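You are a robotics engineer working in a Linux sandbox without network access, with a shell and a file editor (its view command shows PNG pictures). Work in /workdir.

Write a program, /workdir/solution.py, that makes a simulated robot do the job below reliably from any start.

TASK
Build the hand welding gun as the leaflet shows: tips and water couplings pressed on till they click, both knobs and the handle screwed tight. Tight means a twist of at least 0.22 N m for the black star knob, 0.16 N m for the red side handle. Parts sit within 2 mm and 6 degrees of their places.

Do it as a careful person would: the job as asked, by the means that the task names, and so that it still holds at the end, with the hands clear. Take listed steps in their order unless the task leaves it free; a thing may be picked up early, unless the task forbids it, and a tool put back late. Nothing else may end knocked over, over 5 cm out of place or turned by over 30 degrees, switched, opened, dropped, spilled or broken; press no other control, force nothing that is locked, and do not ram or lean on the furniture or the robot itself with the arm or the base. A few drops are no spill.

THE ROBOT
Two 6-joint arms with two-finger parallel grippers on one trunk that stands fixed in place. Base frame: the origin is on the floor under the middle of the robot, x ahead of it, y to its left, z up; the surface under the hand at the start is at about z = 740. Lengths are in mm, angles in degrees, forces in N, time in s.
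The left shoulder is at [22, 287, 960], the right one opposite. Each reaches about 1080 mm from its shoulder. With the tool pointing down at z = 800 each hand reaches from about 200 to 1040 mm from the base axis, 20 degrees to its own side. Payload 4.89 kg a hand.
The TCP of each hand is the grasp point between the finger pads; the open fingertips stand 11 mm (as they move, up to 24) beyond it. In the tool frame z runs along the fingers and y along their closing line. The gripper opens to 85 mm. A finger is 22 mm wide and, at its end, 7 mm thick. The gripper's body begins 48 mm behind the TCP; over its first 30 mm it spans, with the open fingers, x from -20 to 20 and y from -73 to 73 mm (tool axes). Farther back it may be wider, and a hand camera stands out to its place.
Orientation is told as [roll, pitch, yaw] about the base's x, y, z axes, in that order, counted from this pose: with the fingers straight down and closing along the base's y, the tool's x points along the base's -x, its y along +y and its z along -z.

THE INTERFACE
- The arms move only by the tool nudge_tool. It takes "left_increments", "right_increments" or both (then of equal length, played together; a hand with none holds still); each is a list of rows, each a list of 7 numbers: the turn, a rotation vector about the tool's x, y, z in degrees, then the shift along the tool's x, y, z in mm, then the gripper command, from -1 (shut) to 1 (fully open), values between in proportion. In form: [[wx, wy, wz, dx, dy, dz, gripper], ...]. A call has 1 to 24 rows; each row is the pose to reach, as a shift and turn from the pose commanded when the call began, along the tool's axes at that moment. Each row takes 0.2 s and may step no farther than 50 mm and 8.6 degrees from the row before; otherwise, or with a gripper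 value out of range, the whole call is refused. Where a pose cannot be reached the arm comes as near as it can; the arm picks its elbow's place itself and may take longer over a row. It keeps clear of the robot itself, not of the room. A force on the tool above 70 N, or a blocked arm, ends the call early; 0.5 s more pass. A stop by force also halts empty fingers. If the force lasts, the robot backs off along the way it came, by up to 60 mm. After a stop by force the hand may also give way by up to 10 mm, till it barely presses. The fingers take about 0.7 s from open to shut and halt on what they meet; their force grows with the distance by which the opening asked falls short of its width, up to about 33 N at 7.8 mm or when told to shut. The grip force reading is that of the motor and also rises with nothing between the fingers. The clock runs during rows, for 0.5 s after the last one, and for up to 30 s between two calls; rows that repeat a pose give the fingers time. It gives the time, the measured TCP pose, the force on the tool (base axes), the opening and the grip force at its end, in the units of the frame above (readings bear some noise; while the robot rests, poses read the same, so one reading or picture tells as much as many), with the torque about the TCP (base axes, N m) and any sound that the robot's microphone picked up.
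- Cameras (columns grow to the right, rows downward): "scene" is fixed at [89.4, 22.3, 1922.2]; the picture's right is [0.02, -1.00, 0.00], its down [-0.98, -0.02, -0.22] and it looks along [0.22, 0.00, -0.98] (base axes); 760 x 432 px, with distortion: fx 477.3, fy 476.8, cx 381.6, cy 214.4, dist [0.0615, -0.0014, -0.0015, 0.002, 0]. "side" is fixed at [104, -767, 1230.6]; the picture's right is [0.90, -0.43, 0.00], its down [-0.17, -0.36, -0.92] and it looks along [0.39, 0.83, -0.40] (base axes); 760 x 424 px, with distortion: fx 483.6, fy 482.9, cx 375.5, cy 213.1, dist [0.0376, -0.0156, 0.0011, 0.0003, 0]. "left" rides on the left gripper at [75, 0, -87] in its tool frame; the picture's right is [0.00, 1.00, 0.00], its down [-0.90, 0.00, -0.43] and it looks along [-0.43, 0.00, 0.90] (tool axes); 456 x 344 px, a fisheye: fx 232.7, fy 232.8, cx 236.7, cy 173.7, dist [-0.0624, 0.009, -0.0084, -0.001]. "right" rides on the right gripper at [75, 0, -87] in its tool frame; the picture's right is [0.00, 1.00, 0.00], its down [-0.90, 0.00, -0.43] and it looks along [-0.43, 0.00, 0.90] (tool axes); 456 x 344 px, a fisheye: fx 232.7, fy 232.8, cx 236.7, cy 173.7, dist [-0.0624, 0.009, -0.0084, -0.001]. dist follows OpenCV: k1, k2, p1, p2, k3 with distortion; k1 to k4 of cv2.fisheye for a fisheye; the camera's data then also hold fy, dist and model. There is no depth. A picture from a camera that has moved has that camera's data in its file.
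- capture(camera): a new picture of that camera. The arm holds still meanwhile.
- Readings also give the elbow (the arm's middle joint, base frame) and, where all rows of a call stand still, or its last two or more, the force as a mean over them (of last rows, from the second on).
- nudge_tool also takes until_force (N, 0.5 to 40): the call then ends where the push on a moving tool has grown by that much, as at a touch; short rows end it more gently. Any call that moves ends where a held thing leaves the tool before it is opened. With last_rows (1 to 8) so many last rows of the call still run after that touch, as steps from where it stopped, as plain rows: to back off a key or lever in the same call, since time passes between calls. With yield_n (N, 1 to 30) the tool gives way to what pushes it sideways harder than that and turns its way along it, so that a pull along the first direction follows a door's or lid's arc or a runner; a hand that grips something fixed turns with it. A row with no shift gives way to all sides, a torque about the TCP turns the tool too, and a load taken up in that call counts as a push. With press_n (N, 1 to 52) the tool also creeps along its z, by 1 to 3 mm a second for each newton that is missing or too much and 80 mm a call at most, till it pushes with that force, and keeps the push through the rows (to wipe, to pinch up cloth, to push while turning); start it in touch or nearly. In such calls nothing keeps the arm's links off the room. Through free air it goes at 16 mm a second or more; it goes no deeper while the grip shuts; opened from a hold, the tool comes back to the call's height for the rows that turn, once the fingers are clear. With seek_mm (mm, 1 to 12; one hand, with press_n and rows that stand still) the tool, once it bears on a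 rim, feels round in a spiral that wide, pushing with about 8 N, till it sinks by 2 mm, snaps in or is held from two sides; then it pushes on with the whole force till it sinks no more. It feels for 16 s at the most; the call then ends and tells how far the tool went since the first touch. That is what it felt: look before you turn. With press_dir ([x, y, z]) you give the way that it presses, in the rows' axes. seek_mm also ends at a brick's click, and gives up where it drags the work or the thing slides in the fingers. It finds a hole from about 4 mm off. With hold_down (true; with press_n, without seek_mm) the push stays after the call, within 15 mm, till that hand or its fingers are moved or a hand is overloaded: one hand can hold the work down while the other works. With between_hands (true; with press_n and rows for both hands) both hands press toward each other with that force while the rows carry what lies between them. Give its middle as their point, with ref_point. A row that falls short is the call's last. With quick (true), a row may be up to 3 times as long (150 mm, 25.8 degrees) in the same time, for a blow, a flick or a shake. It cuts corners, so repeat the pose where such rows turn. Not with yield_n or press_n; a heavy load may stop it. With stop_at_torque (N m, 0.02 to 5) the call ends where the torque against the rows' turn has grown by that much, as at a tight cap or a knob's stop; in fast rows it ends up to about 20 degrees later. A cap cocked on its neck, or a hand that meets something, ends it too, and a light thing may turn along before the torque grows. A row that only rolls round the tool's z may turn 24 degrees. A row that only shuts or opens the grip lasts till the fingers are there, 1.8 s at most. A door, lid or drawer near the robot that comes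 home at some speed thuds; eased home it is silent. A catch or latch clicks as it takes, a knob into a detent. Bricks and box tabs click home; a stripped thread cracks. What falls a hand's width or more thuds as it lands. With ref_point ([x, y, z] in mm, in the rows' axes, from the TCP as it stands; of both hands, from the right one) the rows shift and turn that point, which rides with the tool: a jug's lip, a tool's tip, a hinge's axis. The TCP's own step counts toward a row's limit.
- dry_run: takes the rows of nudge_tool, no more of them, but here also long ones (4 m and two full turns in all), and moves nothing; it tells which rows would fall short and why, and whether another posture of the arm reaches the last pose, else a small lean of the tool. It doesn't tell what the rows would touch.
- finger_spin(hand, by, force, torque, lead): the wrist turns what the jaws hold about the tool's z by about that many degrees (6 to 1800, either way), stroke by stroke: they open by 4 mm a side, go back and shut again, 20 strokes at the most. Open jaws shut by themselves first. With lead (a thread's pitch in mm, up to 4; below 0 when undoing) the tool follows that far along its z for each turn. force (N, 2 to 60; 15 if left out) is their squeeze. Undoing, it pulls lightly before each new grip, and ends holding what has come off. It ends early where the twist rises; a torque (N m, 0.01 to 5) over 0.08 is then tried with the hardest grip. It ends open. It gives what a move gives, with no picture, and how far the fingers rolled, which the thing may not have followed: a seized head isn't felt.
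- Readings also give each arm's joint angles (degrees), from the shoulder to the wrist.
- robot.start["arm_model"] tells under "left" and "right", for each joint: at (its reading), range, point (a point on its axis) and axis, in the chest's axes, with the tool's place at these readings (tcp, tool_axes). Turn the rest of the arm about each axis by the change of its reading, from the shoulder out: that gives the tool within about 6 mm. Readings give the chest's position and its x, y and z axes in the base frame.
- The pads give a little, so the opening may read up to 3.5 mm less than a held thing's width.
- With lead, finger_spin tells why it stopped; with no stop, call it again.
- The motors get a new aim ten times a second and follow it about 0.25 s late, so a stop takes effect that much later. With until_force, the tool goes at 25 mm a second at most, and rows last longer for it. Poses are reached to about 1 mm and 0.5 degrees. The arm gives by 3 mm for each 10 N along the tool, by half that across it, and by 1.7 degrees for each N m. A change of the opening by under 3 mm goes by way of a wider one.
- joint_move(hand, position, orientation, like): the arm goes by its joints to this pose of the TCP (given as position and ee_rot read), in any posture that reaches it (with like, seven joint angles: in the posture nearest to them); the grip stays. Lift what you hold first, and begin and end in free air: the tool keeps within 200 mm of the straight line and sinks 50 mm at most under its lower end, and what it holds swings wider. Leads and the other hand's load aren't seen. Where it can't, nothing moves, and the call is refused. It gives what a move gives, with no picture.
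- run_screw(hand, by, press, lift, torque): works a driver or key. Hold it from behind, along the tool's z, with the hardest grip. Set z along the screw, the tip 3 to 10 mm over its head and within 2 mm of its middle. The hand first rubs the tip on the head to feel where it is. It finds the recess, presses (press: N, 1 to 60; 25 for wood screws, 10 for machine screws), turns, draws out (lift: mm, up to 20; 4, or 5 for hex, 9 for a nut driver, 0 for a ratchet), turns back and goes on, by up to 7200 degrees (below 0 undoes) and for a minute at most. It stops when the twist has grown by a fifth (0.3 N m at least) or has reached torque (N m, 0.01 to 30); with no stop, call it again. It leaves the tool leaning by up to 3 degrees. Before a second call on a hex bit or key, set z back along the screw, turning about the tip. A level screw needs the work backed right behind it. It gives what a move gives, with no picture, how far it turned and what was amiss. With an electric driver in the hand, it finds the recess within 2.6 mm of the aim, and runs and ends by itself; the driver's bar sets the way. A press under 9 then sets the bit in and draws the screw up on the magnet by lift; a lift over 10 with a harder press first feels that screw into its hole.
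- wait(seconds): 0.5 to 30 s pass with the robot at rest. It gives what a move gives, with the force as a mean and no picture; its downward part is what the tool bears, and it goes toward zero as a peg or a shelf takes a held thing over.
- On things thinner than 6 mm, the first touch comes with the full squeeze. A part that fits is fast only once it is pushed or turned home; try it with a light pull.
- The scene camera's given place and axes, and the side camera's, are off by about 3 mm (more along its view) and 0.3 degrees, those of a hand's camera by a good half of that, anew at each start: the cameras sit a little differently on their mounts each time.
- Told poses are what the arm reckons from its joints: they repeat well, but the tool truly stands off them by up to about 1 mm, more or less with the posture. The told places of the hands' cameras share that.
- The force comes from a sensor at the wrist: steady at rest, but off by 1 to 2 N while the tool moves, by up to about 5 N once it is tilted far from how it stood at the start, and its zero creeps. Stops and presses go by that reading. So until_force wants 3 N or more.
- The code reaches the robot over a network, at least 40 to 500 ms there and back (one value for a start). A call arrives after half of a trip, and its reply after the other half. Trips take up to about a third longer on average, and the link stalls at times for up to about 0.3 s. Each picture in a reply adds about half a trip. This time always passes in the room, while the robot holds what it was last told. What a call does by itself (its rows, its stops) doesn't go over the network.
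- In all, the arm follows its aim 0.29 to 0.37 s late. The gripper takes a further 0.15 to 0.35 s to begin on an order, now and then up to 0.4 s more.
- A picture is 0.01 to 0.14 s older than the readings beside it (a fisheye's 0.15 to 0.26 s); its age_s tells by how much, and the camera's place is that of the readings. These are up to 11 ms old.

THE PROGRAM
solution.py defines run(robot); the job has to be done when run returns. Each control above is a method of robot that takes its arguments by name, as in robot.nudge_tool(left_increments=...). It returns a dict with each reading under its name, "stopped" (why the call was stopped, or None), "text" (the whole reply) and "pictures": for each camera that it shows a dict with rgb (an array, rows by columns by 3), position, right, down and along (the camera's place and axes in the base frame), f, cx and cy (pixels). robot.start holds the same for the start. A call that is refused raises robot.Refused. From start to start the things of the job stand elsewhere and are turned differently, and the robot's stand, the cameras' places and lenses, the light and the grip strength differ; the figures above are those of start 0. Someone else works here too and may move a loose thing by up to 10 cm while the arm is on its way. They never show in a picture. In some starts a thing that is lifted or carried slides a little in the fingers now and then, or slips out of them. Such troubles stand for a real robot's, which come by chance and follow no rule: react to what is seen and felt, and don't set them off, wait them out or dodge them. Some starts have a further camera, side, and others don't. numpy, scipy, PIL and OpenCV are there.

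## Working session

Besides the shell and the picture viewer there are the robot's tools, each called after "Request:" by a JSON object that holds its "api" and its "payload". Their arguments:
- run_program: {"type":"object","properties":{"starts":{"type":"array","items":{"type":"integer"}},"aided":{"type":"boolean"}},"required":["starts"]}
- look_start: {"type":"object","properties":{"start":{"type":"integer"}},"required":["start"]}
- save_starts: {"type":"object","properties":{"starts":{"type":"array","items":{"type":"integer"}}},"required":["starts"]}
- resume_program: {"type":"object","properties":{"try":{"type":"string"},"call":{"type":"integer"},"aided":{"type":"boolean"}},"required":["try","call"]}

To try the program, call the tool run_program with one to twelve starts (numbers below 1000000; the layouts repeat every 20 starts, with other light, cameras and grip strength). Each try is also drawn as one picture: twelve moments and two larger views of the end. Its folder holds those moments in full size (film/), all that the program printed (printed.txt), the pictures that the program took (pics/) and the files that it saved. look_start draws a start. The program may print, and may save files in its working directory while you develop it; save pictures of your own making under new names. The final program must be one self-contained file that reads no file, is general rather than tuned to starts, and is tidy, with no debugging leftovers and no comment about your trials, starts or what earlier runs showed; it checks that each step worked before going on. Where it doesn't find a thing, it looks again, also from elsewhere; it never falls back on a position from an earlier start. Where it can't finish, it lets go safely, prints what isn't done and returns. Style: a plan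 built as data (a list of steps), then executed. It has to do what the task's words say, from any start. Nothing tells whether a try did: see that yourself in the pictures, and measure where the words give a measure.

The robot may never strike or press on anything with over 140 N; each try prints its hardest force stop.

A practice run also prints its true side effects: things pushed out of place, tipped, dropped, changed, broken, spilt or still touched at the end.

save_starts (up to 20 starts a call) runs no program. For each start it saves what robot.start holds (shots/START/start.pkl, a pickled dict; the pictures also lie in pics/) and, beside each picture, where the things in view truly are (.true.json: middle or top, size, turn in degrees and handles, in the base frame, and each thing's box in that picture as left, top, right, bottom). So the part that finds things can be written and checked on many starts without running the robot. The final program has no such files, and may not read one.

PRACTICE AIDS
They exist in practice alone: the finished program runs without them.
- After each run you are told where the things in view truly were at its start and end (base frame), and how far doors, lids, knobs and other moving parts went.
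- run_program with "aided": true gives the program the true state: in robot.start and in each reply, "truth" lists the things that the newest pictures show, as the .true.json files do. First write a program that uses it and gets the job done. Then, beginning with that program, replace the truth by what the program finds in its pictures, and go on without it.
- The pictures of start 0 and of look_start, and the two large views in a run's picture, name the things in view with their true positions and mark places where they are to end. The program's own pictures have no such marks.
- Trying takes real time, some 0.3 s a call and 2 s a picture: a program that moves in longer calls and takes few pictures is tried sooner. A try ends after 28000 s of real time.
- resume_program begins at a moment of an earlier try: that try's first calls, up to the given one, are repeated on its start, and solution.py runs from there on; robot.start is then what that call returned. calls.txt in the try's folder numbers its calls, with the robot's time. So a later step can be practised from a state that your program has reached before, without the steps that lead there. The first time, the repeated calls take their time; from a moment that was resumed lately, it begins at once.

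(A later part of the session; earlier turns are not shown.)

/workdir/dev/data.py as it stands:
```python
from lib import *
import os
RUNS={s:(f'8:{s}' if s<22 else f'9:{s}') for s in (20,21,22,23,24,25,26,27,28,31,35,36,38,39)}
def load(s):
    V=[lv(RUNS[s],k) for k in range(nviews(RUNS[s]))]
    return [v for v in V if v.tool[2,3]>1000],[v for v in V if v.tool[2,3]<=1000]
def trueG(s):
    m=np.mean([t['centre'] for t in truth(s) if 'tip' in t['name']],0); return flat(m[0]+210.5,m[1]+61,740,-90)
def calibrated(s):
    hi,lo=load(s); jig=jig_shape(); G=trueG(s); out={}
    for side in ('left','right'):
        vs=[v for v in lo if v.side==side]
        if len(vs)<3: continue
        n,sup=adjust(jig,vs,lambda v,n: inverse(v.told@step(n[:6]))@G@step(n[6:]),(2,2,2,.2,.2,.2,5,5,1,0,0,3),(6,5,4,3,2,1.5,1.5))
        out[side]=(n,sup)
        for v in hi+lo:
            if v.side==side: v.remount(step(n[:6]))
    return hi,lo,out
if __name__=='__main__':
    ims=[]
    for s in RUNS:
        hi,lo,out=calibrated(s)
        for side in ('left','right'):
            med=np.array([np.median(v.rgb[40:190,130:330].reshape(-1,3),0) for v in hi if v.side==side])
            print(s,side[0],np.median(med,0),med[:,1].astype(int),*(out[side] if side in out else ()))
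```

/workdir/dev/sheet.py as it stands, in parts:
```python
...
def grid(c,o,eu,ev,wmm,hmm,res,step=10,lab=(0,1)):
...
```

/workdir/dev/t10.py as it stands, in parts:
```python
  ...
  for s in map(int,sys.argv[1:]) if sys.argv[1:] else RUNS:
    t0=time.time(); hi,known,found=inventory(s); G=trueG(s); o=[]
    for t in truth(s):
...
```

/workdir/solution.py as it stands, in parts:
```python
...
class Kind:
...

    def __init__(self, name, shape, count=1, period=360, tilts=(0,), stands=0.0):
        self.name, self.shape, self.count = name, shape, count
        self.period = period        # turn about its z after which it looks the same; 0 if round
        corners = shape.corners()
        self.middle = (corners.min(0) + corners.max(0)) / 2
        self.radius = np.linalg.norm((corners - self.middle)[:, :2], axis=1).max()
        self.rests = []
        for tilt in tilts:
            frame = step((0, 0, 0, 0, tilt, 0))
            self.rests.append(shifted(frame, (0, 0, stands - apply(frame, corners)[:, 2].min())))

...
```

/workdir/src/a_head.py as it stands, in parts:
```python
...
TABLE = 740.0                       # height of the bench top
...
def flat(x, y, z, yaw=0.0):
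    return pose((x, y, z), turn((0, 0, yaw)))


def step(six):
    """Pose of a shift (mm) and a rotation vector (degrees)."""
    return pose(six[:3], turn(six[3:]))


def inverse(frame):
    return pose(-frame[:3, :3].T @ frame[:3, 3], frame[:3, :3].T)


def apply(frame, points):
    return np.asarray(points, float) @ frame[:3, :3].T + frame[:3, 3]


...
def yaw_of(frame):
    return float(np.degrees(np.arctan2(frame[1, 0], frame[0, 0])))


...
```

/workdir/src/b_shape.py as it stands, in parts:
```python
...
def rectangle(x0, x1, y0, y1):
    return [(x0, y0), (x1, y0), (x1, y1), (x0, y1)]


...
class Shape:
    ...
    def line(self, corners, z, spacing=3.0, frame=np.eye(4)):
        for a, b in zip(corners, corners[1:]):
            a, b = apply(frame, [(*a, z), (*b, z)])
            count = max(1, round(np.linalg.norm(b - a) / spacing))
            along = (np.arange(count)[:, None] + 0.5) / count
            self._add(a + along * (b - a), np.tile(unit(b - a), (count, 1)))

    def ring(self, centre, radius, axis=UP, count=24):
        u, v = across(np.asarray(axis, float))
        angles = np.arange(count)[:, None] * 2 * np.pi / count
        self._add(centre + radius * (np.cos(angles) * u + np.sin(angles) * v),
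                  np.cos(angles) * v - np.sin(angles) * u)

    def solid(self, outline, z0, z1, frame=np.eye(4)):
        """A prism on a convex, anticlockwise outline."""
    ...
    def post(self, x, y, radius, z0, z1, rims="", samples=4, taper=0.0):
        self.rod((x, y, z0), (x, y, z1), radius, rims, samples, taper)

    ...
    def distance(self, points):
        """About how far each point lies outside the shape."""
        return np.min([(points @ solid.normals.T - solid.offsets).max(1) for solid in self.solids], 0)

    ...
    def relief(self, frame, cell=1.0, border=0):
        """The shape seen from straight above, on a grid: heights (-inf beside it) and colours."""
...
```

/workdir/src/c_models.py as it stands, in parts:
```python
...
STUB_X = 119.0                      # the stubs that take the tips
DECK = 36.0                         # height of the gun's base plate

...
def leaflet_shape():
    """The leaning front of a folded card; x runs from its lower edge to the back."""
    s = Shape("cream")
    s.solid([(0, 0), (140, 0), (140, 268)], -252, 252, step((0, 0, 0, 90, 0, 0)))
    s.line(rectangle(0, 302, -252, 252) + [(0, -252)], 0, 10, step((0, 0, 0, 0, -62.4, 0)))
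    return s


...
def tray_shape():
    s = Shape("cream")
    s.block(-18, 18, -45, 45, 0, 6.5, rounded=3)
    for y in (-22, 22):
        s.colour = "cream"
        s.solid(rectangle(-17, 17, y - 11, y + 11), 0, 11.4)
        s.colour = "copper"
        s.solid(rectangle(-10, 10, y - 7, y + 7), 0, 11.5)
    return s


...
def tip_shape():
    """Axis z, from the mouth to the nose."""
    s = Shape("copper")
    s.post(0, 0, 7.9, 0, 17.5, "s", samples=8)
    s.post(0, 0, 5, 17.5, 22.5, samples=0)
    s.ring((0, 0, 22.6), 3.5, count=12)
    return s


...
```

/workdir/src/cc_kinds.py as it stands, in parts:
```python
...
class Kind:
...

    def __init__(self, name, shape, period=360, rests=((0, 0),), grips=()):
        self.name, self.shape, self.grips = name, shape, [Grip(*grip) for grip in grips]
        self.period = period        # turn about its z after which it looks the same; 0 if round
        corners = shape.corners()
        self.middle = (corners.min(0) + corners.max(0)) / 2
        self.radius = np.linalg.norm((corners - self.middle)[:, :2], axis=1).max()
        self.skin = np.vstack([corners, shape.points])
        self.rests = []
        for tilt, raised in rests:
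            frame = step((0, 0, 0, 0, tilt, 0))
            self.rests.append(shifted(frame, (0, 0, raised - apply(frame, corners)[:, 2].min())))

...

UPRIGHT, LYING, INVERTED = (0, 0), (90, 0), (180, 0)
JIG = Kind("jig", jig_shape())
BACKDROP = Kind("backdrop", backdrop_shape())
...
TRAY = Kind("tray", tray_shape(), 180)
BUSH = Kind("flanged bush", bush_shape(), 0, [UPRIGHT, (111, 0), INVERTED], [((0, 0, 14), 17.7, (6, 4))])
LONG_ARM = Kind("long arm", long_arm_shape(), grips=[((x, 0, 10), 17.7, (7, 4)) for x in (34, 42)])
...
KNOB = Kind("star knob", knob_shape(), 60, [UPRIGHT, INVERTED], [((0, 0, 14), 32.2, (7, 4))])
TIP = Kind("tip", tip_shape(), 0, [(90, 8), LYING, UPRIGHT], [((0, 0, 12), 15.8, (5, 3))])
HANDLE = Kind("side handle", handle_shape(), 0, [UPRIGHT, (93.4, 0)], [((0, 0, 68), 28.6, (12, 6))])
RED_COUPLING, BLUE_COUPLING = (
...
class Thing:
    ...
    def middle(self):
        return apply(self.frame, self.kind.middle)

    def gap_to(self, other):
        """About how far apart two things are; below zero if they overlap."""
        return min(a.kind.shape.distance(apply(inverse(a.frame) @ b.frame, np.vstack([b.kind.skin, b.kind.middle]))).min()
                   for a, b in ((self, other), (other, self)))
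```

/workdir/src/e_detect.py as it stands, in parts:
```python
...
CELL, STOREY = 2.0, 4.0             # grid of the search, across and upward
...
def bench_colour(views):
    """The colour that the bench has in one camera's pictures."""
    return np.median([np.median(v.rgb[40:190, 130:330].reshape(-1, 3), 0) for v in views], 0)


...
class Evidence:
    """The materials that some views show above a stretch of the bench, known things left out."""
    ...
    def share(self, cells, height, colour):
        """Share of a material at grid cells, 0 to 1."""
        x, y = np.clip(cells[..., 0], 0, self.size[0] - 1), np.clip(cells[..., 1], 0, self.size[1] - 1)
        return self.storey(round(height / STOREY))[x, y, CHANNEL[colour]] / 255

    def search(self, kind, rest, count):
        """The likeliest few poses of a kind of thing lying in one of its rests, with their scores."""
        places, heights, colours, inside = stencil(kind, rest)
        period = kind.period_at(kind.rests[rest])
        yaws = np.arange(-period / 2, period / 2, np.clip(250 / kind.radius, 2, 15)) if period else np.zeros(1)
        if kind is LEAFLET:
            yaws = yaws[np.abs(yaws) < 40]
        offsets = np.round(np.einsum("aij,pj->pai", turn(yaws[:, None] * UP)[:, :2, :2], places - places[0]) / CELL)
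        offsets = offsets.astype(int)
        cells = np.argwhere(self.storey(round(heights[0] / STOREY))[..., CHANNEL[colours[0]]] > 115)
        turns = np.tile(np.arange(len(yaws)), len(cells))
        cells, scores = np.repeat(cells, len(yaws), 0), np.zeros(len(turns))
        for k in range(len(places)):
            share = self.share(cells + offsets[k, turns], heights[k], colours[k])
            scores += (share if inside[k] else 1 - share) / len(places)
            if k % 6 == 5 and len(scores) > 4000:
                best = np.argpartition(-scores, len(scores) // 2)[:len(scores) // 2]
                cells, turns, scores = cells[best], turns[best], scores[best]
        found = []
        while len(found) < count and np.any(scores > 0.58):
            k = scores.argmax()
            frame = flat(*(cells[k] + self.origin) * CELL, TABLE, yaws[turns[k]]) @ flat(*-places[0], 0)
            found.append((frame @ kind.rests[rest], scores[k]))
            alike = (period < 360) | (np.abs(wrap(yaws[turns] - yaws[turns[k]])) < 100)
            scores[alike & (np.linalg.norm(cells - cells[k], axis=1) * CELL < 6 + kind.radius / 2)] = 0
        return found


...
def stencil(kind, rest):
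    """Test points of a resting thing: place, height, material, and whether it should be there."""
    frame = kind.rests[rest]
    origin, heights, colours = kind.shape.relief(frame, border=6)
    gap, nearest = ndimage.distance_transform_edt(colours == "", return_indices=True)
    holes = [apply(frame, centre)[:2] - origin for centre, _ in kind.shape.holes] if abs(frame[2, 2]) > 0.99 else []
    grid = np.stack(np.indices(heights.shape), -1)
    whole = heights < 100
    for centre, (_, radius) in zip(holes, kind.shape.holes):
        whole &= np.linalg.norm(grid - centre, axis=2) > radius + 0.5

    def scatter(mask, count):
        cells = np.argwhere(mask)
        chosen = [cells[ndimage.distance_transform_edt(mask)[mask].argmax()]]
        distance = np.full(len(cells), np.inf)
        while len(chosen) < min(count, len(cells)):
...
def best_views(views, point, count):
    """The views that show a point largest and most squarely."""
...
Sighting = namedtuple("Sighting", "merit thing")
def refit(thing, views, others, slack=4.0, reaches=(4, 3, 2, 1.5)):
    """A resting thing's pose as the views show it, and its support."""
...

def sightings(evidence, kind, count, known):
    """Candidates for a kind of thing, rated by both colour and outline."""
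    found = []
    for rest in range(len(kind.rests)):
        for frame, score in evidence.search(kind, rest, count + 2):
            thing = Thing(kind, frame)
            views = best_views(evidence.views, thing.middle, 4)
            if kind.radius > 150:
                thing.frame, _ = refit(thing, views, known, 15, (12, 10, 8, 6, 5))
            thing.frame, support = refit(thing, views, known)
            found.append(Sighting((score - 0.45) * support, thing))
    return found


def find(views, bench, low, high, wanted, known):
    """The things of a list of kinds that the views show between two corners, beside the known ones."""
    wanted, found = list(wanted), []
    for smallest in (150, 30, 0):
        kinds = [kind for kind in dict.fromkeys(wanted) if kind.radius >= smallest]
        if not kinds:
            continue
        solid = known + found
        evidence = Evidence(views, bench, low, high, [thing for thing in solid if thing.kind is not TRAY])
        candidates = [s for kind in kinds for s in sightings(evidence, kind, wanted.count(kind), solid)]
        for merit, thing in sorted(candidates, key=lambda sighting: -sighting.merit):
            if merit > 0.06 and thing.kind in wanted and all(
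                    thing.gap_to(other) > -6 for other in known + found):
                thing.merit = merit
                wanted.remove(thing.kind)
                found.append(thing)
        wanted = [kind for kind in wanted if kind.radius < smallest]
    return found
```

```bash
cd /workdir; python3 - <<'E'
p='src/c_models.py'; s=open(p).read()
s=s.replace("""    s.solid([(0, 0), (140, 0), (140, 268)], -252, 252, step((0, 0, 0, 90, 0, 0)))
    s.line(rectangle(0, 302, -252, 252) + [(0, -252)], 0, 10, step((0, 0, 0, 0, -62.4, 0)))""","""    s.solid([(0, 0), (153, 0), (153, 265)], -213, 213, step((0, 0, 0, 90, 0, 0)))
    s.line(rectangle(0, 306, -213, 213) + [(0, -213)], 0, 10, step((0, 0, 0, 0, -60, 0)))""")
s=s.replace("""    s.post(0, 0, 7.9, 0, 17.5, "s", samples=8)
    s.post(0, 0, 5, 17.5, 22.5, samples=0)
    s.ring((0, 0, 22.6), 3.5, count=12)
""","""    s.post(0, 0, 7.9, 0, 17.5, "s", samples=8)
    s.post(0, 0, 7.9, 17.5, 22.6, samples=4, taper=4)
    s.ring((0, 0, 22.6), 3.7, count=12)
""")
open(p,'w').write(s)
p='src/e_detect.py'; s=open(p).read()
s=s.replace('''            thing.frame, support = refit(thing, views, known)
            found.append(Sighting((score - 0.45) * support, thing))
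''','''            thing.frame, support = refit(thing, views, known)
            in_tray = any(other.kind is TRAY and other.covers(thing.middle) for other in known)
            if in_tray == (kind.raised[rest] > 0):
                found.append(Sighting((score - 0.45) * support, thing))
''')
open(p,'w').write(s)
p='src/cc_kinds.py'; s=open(p).read()
s=s.replace("        self.rests = []\n","        self.rests, self.raised = [], [raised for _, raised in rests]\n")
s=s.replace('''    def gap_to(''','''    def covers(self, point):
        """Whether the thing stands on the bench under a point."""
        return self.kind.shape.distance(apply(inverse(self.frame), [(*point[:2], TABLE + 1)]))[0] < 0

    def gap_to(''')
open(p,'w').write(s)
E
cd dev; sed -i 's/^    t0=time.time(); hi,known,found/    t0=time.time(); hi,known,found/' t10.py; (OMP_NUM_THREADS=1 python3 t10.py 2>&1 | sed 's/np.float64//g')
```

```text
20 21s 21 jig [-0.83 -0.3 ] 0.24 leaf [180.   -28.53] -0 0.22 ['MISS copper gun tip 209', 'MISS copper gun tip 225'] ['tip 0.06', 'blue co 0.17', 'red cou 0.19', 'star kn 0.20'] [] [((0.0), (740.0))]
21 22s 22 jig [-0.08 -2.26] 0.25 leaf [176.13 132.56] 5 0.23 ['MISS clevis pin 434', 'MISS copper gun tip 144', 'MISS copper gun tip 100'] ['tip 0.09', 'blue co 0.13', 'tip 0.14', 'star kn 0.17'] [('clevis pin', (-1.0))] [((1.0), (748.0)), ((0.0), (740.0))]
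22 20s 22 jig [-0.28 -0.74] 0.25 leaf [124.85 113.72] 4 0.26 ['MISS copper gun tip 138', 'MISS copper gun tip 138'] ['tip 0.09', 'tip 0.11', 'blue co 0.16', 'flanged 0.20'] [] [((0.0), (740.0)), ((0.0), (740.0))]
23 25s 21 jig [-0.4  -0.19] 0.29 leaf [149.36 -12.74] 2 0.27 ['MISS copper gun tip 197', 'MISS copper gun tip 154'] ['tip 0.10', 'blue co 0.14', 'flanged 0.16', 'star kn 0.21'] [] [((0.0), (740.0))]
24 25s 21 jig [-0.77 -0.33] 0.27 leaf [162.2   92.99] -2 0.25 ['MISS copper gun tip 74', 'MISS copper gun tip 117'] ['tip 0.08', 'blue co 0.16', 'flanged 0.17', 'star kn 0.18'] [] [((0.0), (740.0))]
25 22s 22 jig [-0.92 -1.36] 0.25 leaf [157.66 -40.79] 6 0.27 ['MISS black star knob 110', 'MISS copper gun tip 72', 'MISS copper gun tip 116'] ['blue co 0.11', 'tip 0.13', 'tip 0.14', 'star kn 0.15'] [('star knob', (-1.0))] [((1.0), (748.0)), ((0.0), (740.0))]
26 25s 22 jig [-0.7  -1.53] 0.23 leaf [173.28  39.54] 4 0.27 ['MISS copper gun tip 169', 'MISS copper gun tip 190'] ['tip 0.17', 'blue co 0.21', 'air cyl 0.22', 'tip 0.22'] [] [((1.0), (748.0)), ((1.0), (748.0))]
27 26s 22 jig [-1.61 -0.78] 0.26 leaf [176.51  18.17] -0 0.25 ['MISS clevis pin 87', 'MISS copper gun tip 270', 'MISS copper gun tip 300'] ['tip 0.09', 'tip 0.16', 'star kn 0.16', 'blue co 0.17'] [('clevis pin', (-1.0)), ('blue coupling', (0.0))] [((0.6), (748.0)), ((0.0), (740.0))]
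28 23s 22 jig [-1.54  0.68] 0.28 leaf [135.46 -67.37] -13 0.22 ['MISS clevis pin 285'] ['blue co 0.11', 'star kn 0.14', 'flanged 0.16', 'star kn 0.16'] [('clevis pin', (-1.0))] [((-1.0), (756.0)), ((1.0), (756.0))]
31 23s 20 jig [-0.45 -0.22] 0.25 leaf [120.61   8.96] -1 0.25 ['MISS copper gun tip 999', 'MISS copper gun tip 999'] ['blue co 0.16', 'red cou 0.20', 'flanged 0.22', 'steel c 0.23'] [] []
35 19s 22 jig [ 0.4 -5.1] 0.22 leaf [182.43 -13.86] -12 0.24 ['MISS air cylinder 4', 'MISS black star knob 186', 'MISS clevis pin 84', 'MISS copper gun tip 317', 'MISS copper gun tip 297', 'MISS copper shunt 5', 'MISS long copper arm 4', 'MISS nylon spacer 4', 'MISS short copper arm 4', 'MISS steel collar 4', 'MISS yellow side plate 4'] ['tip 0.09', 'blue co 0.10', 'tip 0.10', 'nylon s 0.14'] [('clevis pin', (-1.0)), ('red coupling', (0.0)), ('star knob', (-1.0))] [((0.0), (740.0)), ((0.0), (740.0))]
36 22s 22 jig [-1.57 -0.82] 0.21 leaf [146.76 -10.22] 0 0.21 ['MISS black star knob 281'] ['steel c 0.11', 'blue co 0.12', 'air cyl 0.14', 'nylon s 0.14'] [('star knob', (-1.0))] [((-1.0), (756.0)), ((1.0), (756.0))]
38 20s 22 jig [-0.51  1.02] 0.24 leaf [183.25 141.08] 10 0.21 ['MISS copper gun tip 248', 'MISS copper gun tip 292'] ['clevis  0.19', 'air cyl 0.20', 'tip 0.20', 'tip 0.21'] [] [((1.0), (748.0)), ((0.0), (748.0))]
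39 23s 21 jig [-0.37 -0.71] 0.25 leaf [142.74 211.92] -1 0.16 ['MISS copper gun tip 596', 'MISS copper gun tip 560', 'MISS copper shunt 999'] ['tip 0.14', 'blue co 0.15', 'flanged 0.18', 'nylon s 0.19'] [] [((-0.9), (748.0)), ((0.6), (748.0))]
```

```bash
cd /workdir; cat > src/dd_ground.py <<'E'


# ------------------------------------------------------------------ obstacles

class Ground:
    """The height of whatever stands on the bench, on a millimetre grid."""

    ORIGIN, SIZE = np.array([-100, -1100]), np.array([1700, 2400])

    def __init__(self, things):
        self.grown = {0: np.full(self.SIZE, TABLE, np.float32)}
        for thing in things:
            self.add(thing)

    def _under(self, thing):
        origin, heights, _ = thing.kind.shape.relief(thing.frame)
        x, y = np.clip(origin - self.ORIGIN, 0, self.SIZE - heights.shape)
        return self.grown[0][x:x + heights.shape[0], y:y + heights.shape[1]], heights

    def add(self, thing):
        window, heights = self._under(thing)
        np.maximum(window, heights, out=window, casting="unsafe")

    def is_taken(self, thing):
        """Whether something else stands on much of a thing's place."""
        window, heights = self._under(thing)
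        return np.mean(window[heights > 0] > TABLE) > 0.35

    def headroom(self, points, margin):
        """How far some points could sink before one meets an obstacle, widened by margin."""
        if margin not in self.grown:
            disc = cv2.getStructuringElement(cv2.MORPH_ELLIPSE, (2 * margin + 1,) * 2)
            self.grown[margin] = cv2.dilate(self.grown[0], disc)
        x, y = np.clip(points[:, :2] + 0.5 - self.ORIGIN, 0, self.SIZE - 1).astype(int).T
        return float((points[:, 2] - self.grown[margin][x, y]).min())
E
python3 - <<'E'
p='/workdir/src/cc_kinds.py'; s=open(p).read()
s=s[:s.index("\n    def gap_to(")]
open(p,'w').write(s)
p='/workdir/src/e_detect.py'; s=open(p).read()
s=s.replace("whole = heights < 100","whole = heights < 200")
s=s.replace("* CELL < 6 + kind.radius / 2)] = 0","* CELL < min(6 + kind.radius / 2, 35))] = 0")
s=s.replace("evidence.search(kind, rest, count + 2)","evidence.search(kind, rest, count + (2 if kind.radius < 30 else 5))")
a=s.index("def find(")
s=s[:a]+'''def find(views, bench, low, high, wanted, known):
    """The things of a list of kinds that the views show between two corners, beside the known ones."""
    wanted, found = list(wanted), []
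    for smallest in (150, 30, 0):
        kinds = [kind for kind in dict.fromkeys(wanted) if kind.radius >= smallest]
        if not kinds:
            continue
        solid = [thing for thing in known + found if thing.kind is not TRAY]
        evidence, ground = Evidence(views, bench, low, high, solid), Ground(solid)
        candidates = [s for kind in kinds for s in sightings(evidence, kind, wanted.count(kind), known + found)]
        for merit, thing in sorted(candidates, key=lambda sighting: -sighting.merit):
            if merit > 0.06 and thing.kind in wanted and not ground.is_taken(thing):
                thing.merit = merit
                wanted.remove(thing.kind)
                found.append(thing)
                ground.add(thing)
        wanted = [kind for kind in wanted if kind.radius < smallest]
    return found
'''
open(p,'w').write(s)
E
cd dev; cat > t13.py <<'E'
from t10 import *
for s in (20,22,31):
    hi,lo,out=calibrated(s); G=trueG(s); x,y=G[:2,3]
    bench={side:bench_colour([v for v in hi if v.side==side]) for side in ('left','right')}
    known=[Thing(JIG,G),Thing(BACKDROP,G)]
    E=Evidence(hi,bench,(x-290,y-640),(x+100,y+640),known)
    T=Thing(TRAY,flat(x-210.5,y-61,740))
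    print(s,[(round(m,2),t.middle[:2]-T.middle[:2],round(yaw_of(t.frame))) for m,t in sightings(E,TRAY,1,known)], refit(T,best_views(hi,T.middle,4),known)[1])
    pl,h,c,ins=stencil(TRAY,0)
    sh=[E.share(np.round(apply(T.frame,(*p,0))[:2]/CELL).astype(int)-E.origin,hh,cc) for p,hh,cc in zip(pl,h,c)]
    print('   ',pl[0],sh[0],{(k,i):(sum(1 for b,j in zip(c,ins) if b==k and j==i),round(float(np.mean([a for a,b,j in zip(sh,c,ins) if b==k and j==i])),2)) for k,i in set(zip(c,ins))})
    print([(round(m,2),t.middle-T.middle,t.frame[:3,2]) for m,t in sightings(E,TIP,2,known+[T])][:5])
E
python3 t13.py | sed 's/np.float64//g;s/array//g'
```

```text
20 [((0.3), ([-0.12,  0.99]), 0), ((0.06), ([-11.42, 520.57]), 1), ((0.07), ([ 150.96, -156.3 ]), 83), ((0.1), ([ 221.63, -160.55]), -90), ((0.1), ([ 182.38, -160.42]), -90), ((0.06), ([-13.29, 499.55]), 20)] 0.7524987731356818
    [-3  0] 0.9607843137254902 {('copper', True): (13, 0.94), ('cream', False): (32, 0.19), ('cream', True): (35, 0.88)}
[((0.23), ([155.24, 487.54,   2.15]), ([ 0.99, -0.1 ,  0.  ])), ((0.19), ([ 31.5 , 352.59,   2.15]), ([-0.98, -0.22,  0.  ])), ((0.2), ([150.73, 487.9 ,   2.15]), ([-1.  ,  0.08,  0.  ])), ((0.13), ([ 21.88, 350.6 ,   2.15]), ([ 0.93, -0.36,  0.  ])), ((0.11), ([194.38, 576.05,   5.55]), ([0., 0., 1.]))]
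22 [((0.34), ([ 0.11, -0.24]), 0), ((0.07), ([ 153.46, -154.48]), 83), ((0.08), ([ 223.5 , -158.71]), -90), ((0.06), ([ 175.71, -155.24]), -83), ((0.05), ([ 253.93, -153.24]), -80), ((0.08), ([ 25.44, 527.53]), 4)] 0.8579089894825987
    [-3  0] 0.9568627450980393 {('copper', True): (13, 0.93), ('cream', False): (32, 0.2), ('cream', True): (35, 0.87)}
[((0.14), ([255.84, 437.77,   2.15]), ([ 0.76, -0.65,  0.  ])), ((0.2), ([263.04, 394.61,   2.15]), ([-1.  ,  0.06,  0.  ])), ((0.18), ([263.5 , 409.64,   2.15]), ([-1.  ,  0.02,  0.  ])), ((0.15), ([ 16.59, 358.07,   2.15]), ([1.  , 0.07, 0.  ])), ((0.13), ([160.96, 275.12,   5.55]), ([0., 0., 1.]))]
31 [((0.33), ([-0.5 ,  1.38]), 0), ((0.11), ([ 151.64, -156.32]), 90), ((0.08), ([ 253.42, -156.47]), -90), ((0.1), ([ 175.87, -156.15]), -90), ((0.09), ([ 215.03, -156.24]), -91)] 0.8310508180520835
    [-3  0] 0.9568627450980393 {('copper', True): (13, 0.93), ('cream', False): (32, 0.17), ('cream', True): (35, 0.82)}
[((0.17), ([ 22.82, 503.63,   2.15]), ([ 1. , -0.1,  0. ])), ((0.17), ([ 19.06, 506.44,   2.15]), ([-0.99,  0.16,  0.  ])), ((0.22), ([109.78, 469.69,   2.15]), ([0.98, 0.22, 0.  ])), ((0.15), ([158.83, 314.92,   2.15]), ([-0.66,  0.75,  0.  ])), ((0.1), ([ 276.29, -166.93,    5.55]), ([0., 0., 1.]))]
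```

```bash
cd /workdir; python3 - <<'E'
p='/workdir/src/e_detect.py'; s=open(p).read()
a=s.index("def sightings("); b=s.index("def find(")
s=s[:a]+'''def tips_in(tray, evidence):
    """The ways in which a tray may hold tips, scored by whether copper shows there."""
    for y, yaw in itertools.product(GROOVES, (0, 180)):
        groove = tray.frame @ flat(0, y, TIP_IN_TRAY, yaw)
        cells = np.round(apply(groove, [(x, 0, 0) for x in (-4, 0, 4)])[:, :2] / CELL).astype(int) - evidence.origin
        copper, cream = (evidence.share(cells, TIP_IN_TRAY + 4, colour).mean() for colour in ("copper", "cream"))
        yield groove @ step((-TIP.middle[2], 0, 0, 0, 90, 0)), 0.8 if copper > cream + 0.03 else 0.0


def sightings(evidence, kind, count, known):
    """Candidates for a kind of thing, rated by both colour and outline."""
    trays = [thing for thing in known if thing.kind is TRAY]
    guesses = [(frame, score) for rest in range(len(kind.rests))
               for frame, score in evidence.search(kind, rest, count + (2 if kind.radius < 30 else 5))
               if not any(tray.covers(apply(frame, kind.middle)) for tray in trays)]
    if kind is TIP:
        guesses += [guess for tray in trays for guess in tips_in(tray, evidence)]
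    for frame, score in guesses:
        thing = Thing(kind, frame)
        views = best_views(evidence.views, thing.middle, 4)
        if kind.radius > 150:
            thing.frame, _ = refit(thing, views, known, 15, (12, 10, 8, 6, 5))
        thing.frame, support = refit(thing, views, known)
        yield Sighting((score - 0.45) * support, thing)


'''+s[b:]
open(p,'w').write(s)
p='/workdir/src/cc_kinds.py'; s=open(p).read()
s=s.replace("rests=((0, 0),)","tilts=(0,)").replace("""        self.rests, self.raised = [], [raised for _, raised in rests]
        for tilt, raised in rests:""","""        self.rests = []
        for tilt in tilts:""").replace("(0, 0, raised - apply(frame","(0, 0, -apply(frame")
s=s.replace("UPRIGHT, LYING, INVERTED = (0, 0), (90, 0), (180, 0)\n","").replace("(111, 0)","111").replace("(93.4, 0)","93.4").replace("[(90, 8), LYING, UPRIGHT]","[90, 0]").replace("UPRIGHT","0").replace("LYING","90").replace("INVERTED","180")
open(p,'w').write(s)
p='/workdir/src/c_models.py'; s=open(p).read()
s=s.replace("    for y in (-22, 22):\n        s.colour = \"cream\"","    for y in GROOVES:\n        s.colour = \"cream\"")
s=s.replace("DECK = 36.0 ","GROOVES, TIP_IN_TRAY = (-22, 22), 16.0      # where the axes of the tips lie in their tray\nDECK = 36.0 ")
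open(p,'w').write(s)
E
cd dev; (OMP_NUM_THREADS=1 python3 t10.py 2>&1 | sed 's/np.float64//g')
```

```text
20 23s 22 jig [-0.83 -0.3 ] 0.23 leaf [180.   -28.53] -0 0.20 [] ['blue co 0.17', 'red cou 0.19', 'star kn 0.20', 'star kn 0.21'] [] [((-1.0), (756.0)), ((1.0), (756.0))]
21 24s 22 jig [-0.08 -2.25] 0.24 leaf [176.12 132.56] 5 0.24 [] ['blue co 0.13', 'star kn 0.17', 'clevis  0.18', 'steel c 0.20'] [] [((-1.0), (756.0)), ((1.0), (756.0))]
22 21s 22 jig [-0.28 -0.76] 0.24 leaf [124.85 113.72] 4 0.24 [] ['blue co 0.16', 'flanged 0.20', 'star kn 0.25', 'red cou 0.25'] [] [((-1.0), (756.0)), ((1.0), (756.0))]
23 23s 22 jig [-0.4  -0.19] 0.28 leaf [149.36 -12.74] 2 0.26 [] ['blue co 0.14', 'flanged 0.16', 'star kn 0.21', 'red cou 0.21'] [] [((-1.0), (756.0)), ((1.0), (756.0))]
24 24s 22 jig [-0.77 -0.33] 0.26 leaf [162.2  93. ] -2 0.25 [] ['blue co 0.16', 'flanged 0.17', 'star kn 0.18', 'star kn 0.23'] [] [((-1.0), (756.0)), ((1.0), (756.0))]
25 20s 22 jig [-0.92 -1.36] 0.24 leaf [157.66 -40.78] 6 0.24 [] ['blue co 0.11', 'star kn 0.15', 'flanged 0.16', 'star kn 0.16'] [('star knob', (-1.0))] [((-1.0), (756.0)), ((1.0), (756.0))]
26 22s 22 jig [-0.7  -1.53] 0.23 leaf [173.28  39.54] 4 0.27 [] ['blue co 0.21', 'air cyl 0.22', 'star kn 0.23', 'star kn 0.23'] [] [((-1.0), (756.0)), ((1.0), (756.0))]
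27 21s 22 jig [-1.61 -0.78] 0.26 leaf [176.51  18.17] -0 0.22 [] ['star kn 0.16', 'blue co 0.17', 'star kn 0.20', 'red cou 0.20'] [('blue coupling', (0.0))] [((-1.0), (756.0)), ((1.0), (756.0))]
28 21s 22 jig [-1.54  0.68] 0.27 leaf [135.46 -67.36] -13 0.23 [] ['blue co 0.11', 'star kn 0.14', 'flanged 0.16', 'star kn 0.16'] [] [((-1.0), (756.0)), ((1.0), (756.0))]
31 21s 22 jig [-0.45 -0.22] 0.25 leaf [120.61   8.96] -1 0.25 [] ['blue co 0.16', 'red cou 0.20', 'flanged 0.22', 'steel c 0.23'] [] [((-1.0), (756.0)), ((1.0), (756.0))]
35 15s 22 jig [ 0.4 -5.1] 0.21 leaf [182.43 -13.86] -12 0.19 ['MISS air cylinder 4', 'MISS clevis pin 4', 'MISS copper gun tip 6', 'MISS copper gun tip 5', 'MISS copper shunt 5', 'MISS long copper arm 4', 'MISS nylon spacer 4', 'MISS short copper arm 4', 'MISS steel collar 4', 'MISS yellow side plate 4'] ['blue co 0.10', 'nylon s 0.14', 'star kn 0.16', 'clevis  0.18'] [('red coupling', (0.0))] [((1.0), (756.0)), ((1.0), (756.0))]
36 20s 22 jig [-1.57 -0.82] 0.21 leaf [146.77 -10.29] 0 0.21 [] ['steel c 0.11', 'blue co 0.12', 'air cyl 0.14', 'nylon s 0.14'] [] [((-1.0), (756.0)), ((1.0), (756.0))]
38 24s 22 jig [-0.51  1.02] 0.24 leaf [183.26 141.05] 10 0.22 [] ['clevis  0.19', 'air cyl 0.20', 'clevis  0.21', 'star kn 0.22'] [] [((-1.0), (756.0)), ((1.0), (756.0))]
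39 23s 22 jig [-0.37 -0.71] 0.24 leaf [141.61 131.61] -1 0.24 [] ['blue co 0.15', 'flanged 0.18', 'nylon s 0.19', 'star kn 0.19'] [] [((1.0), (756.0)), ((1.0), (756.0))]
```

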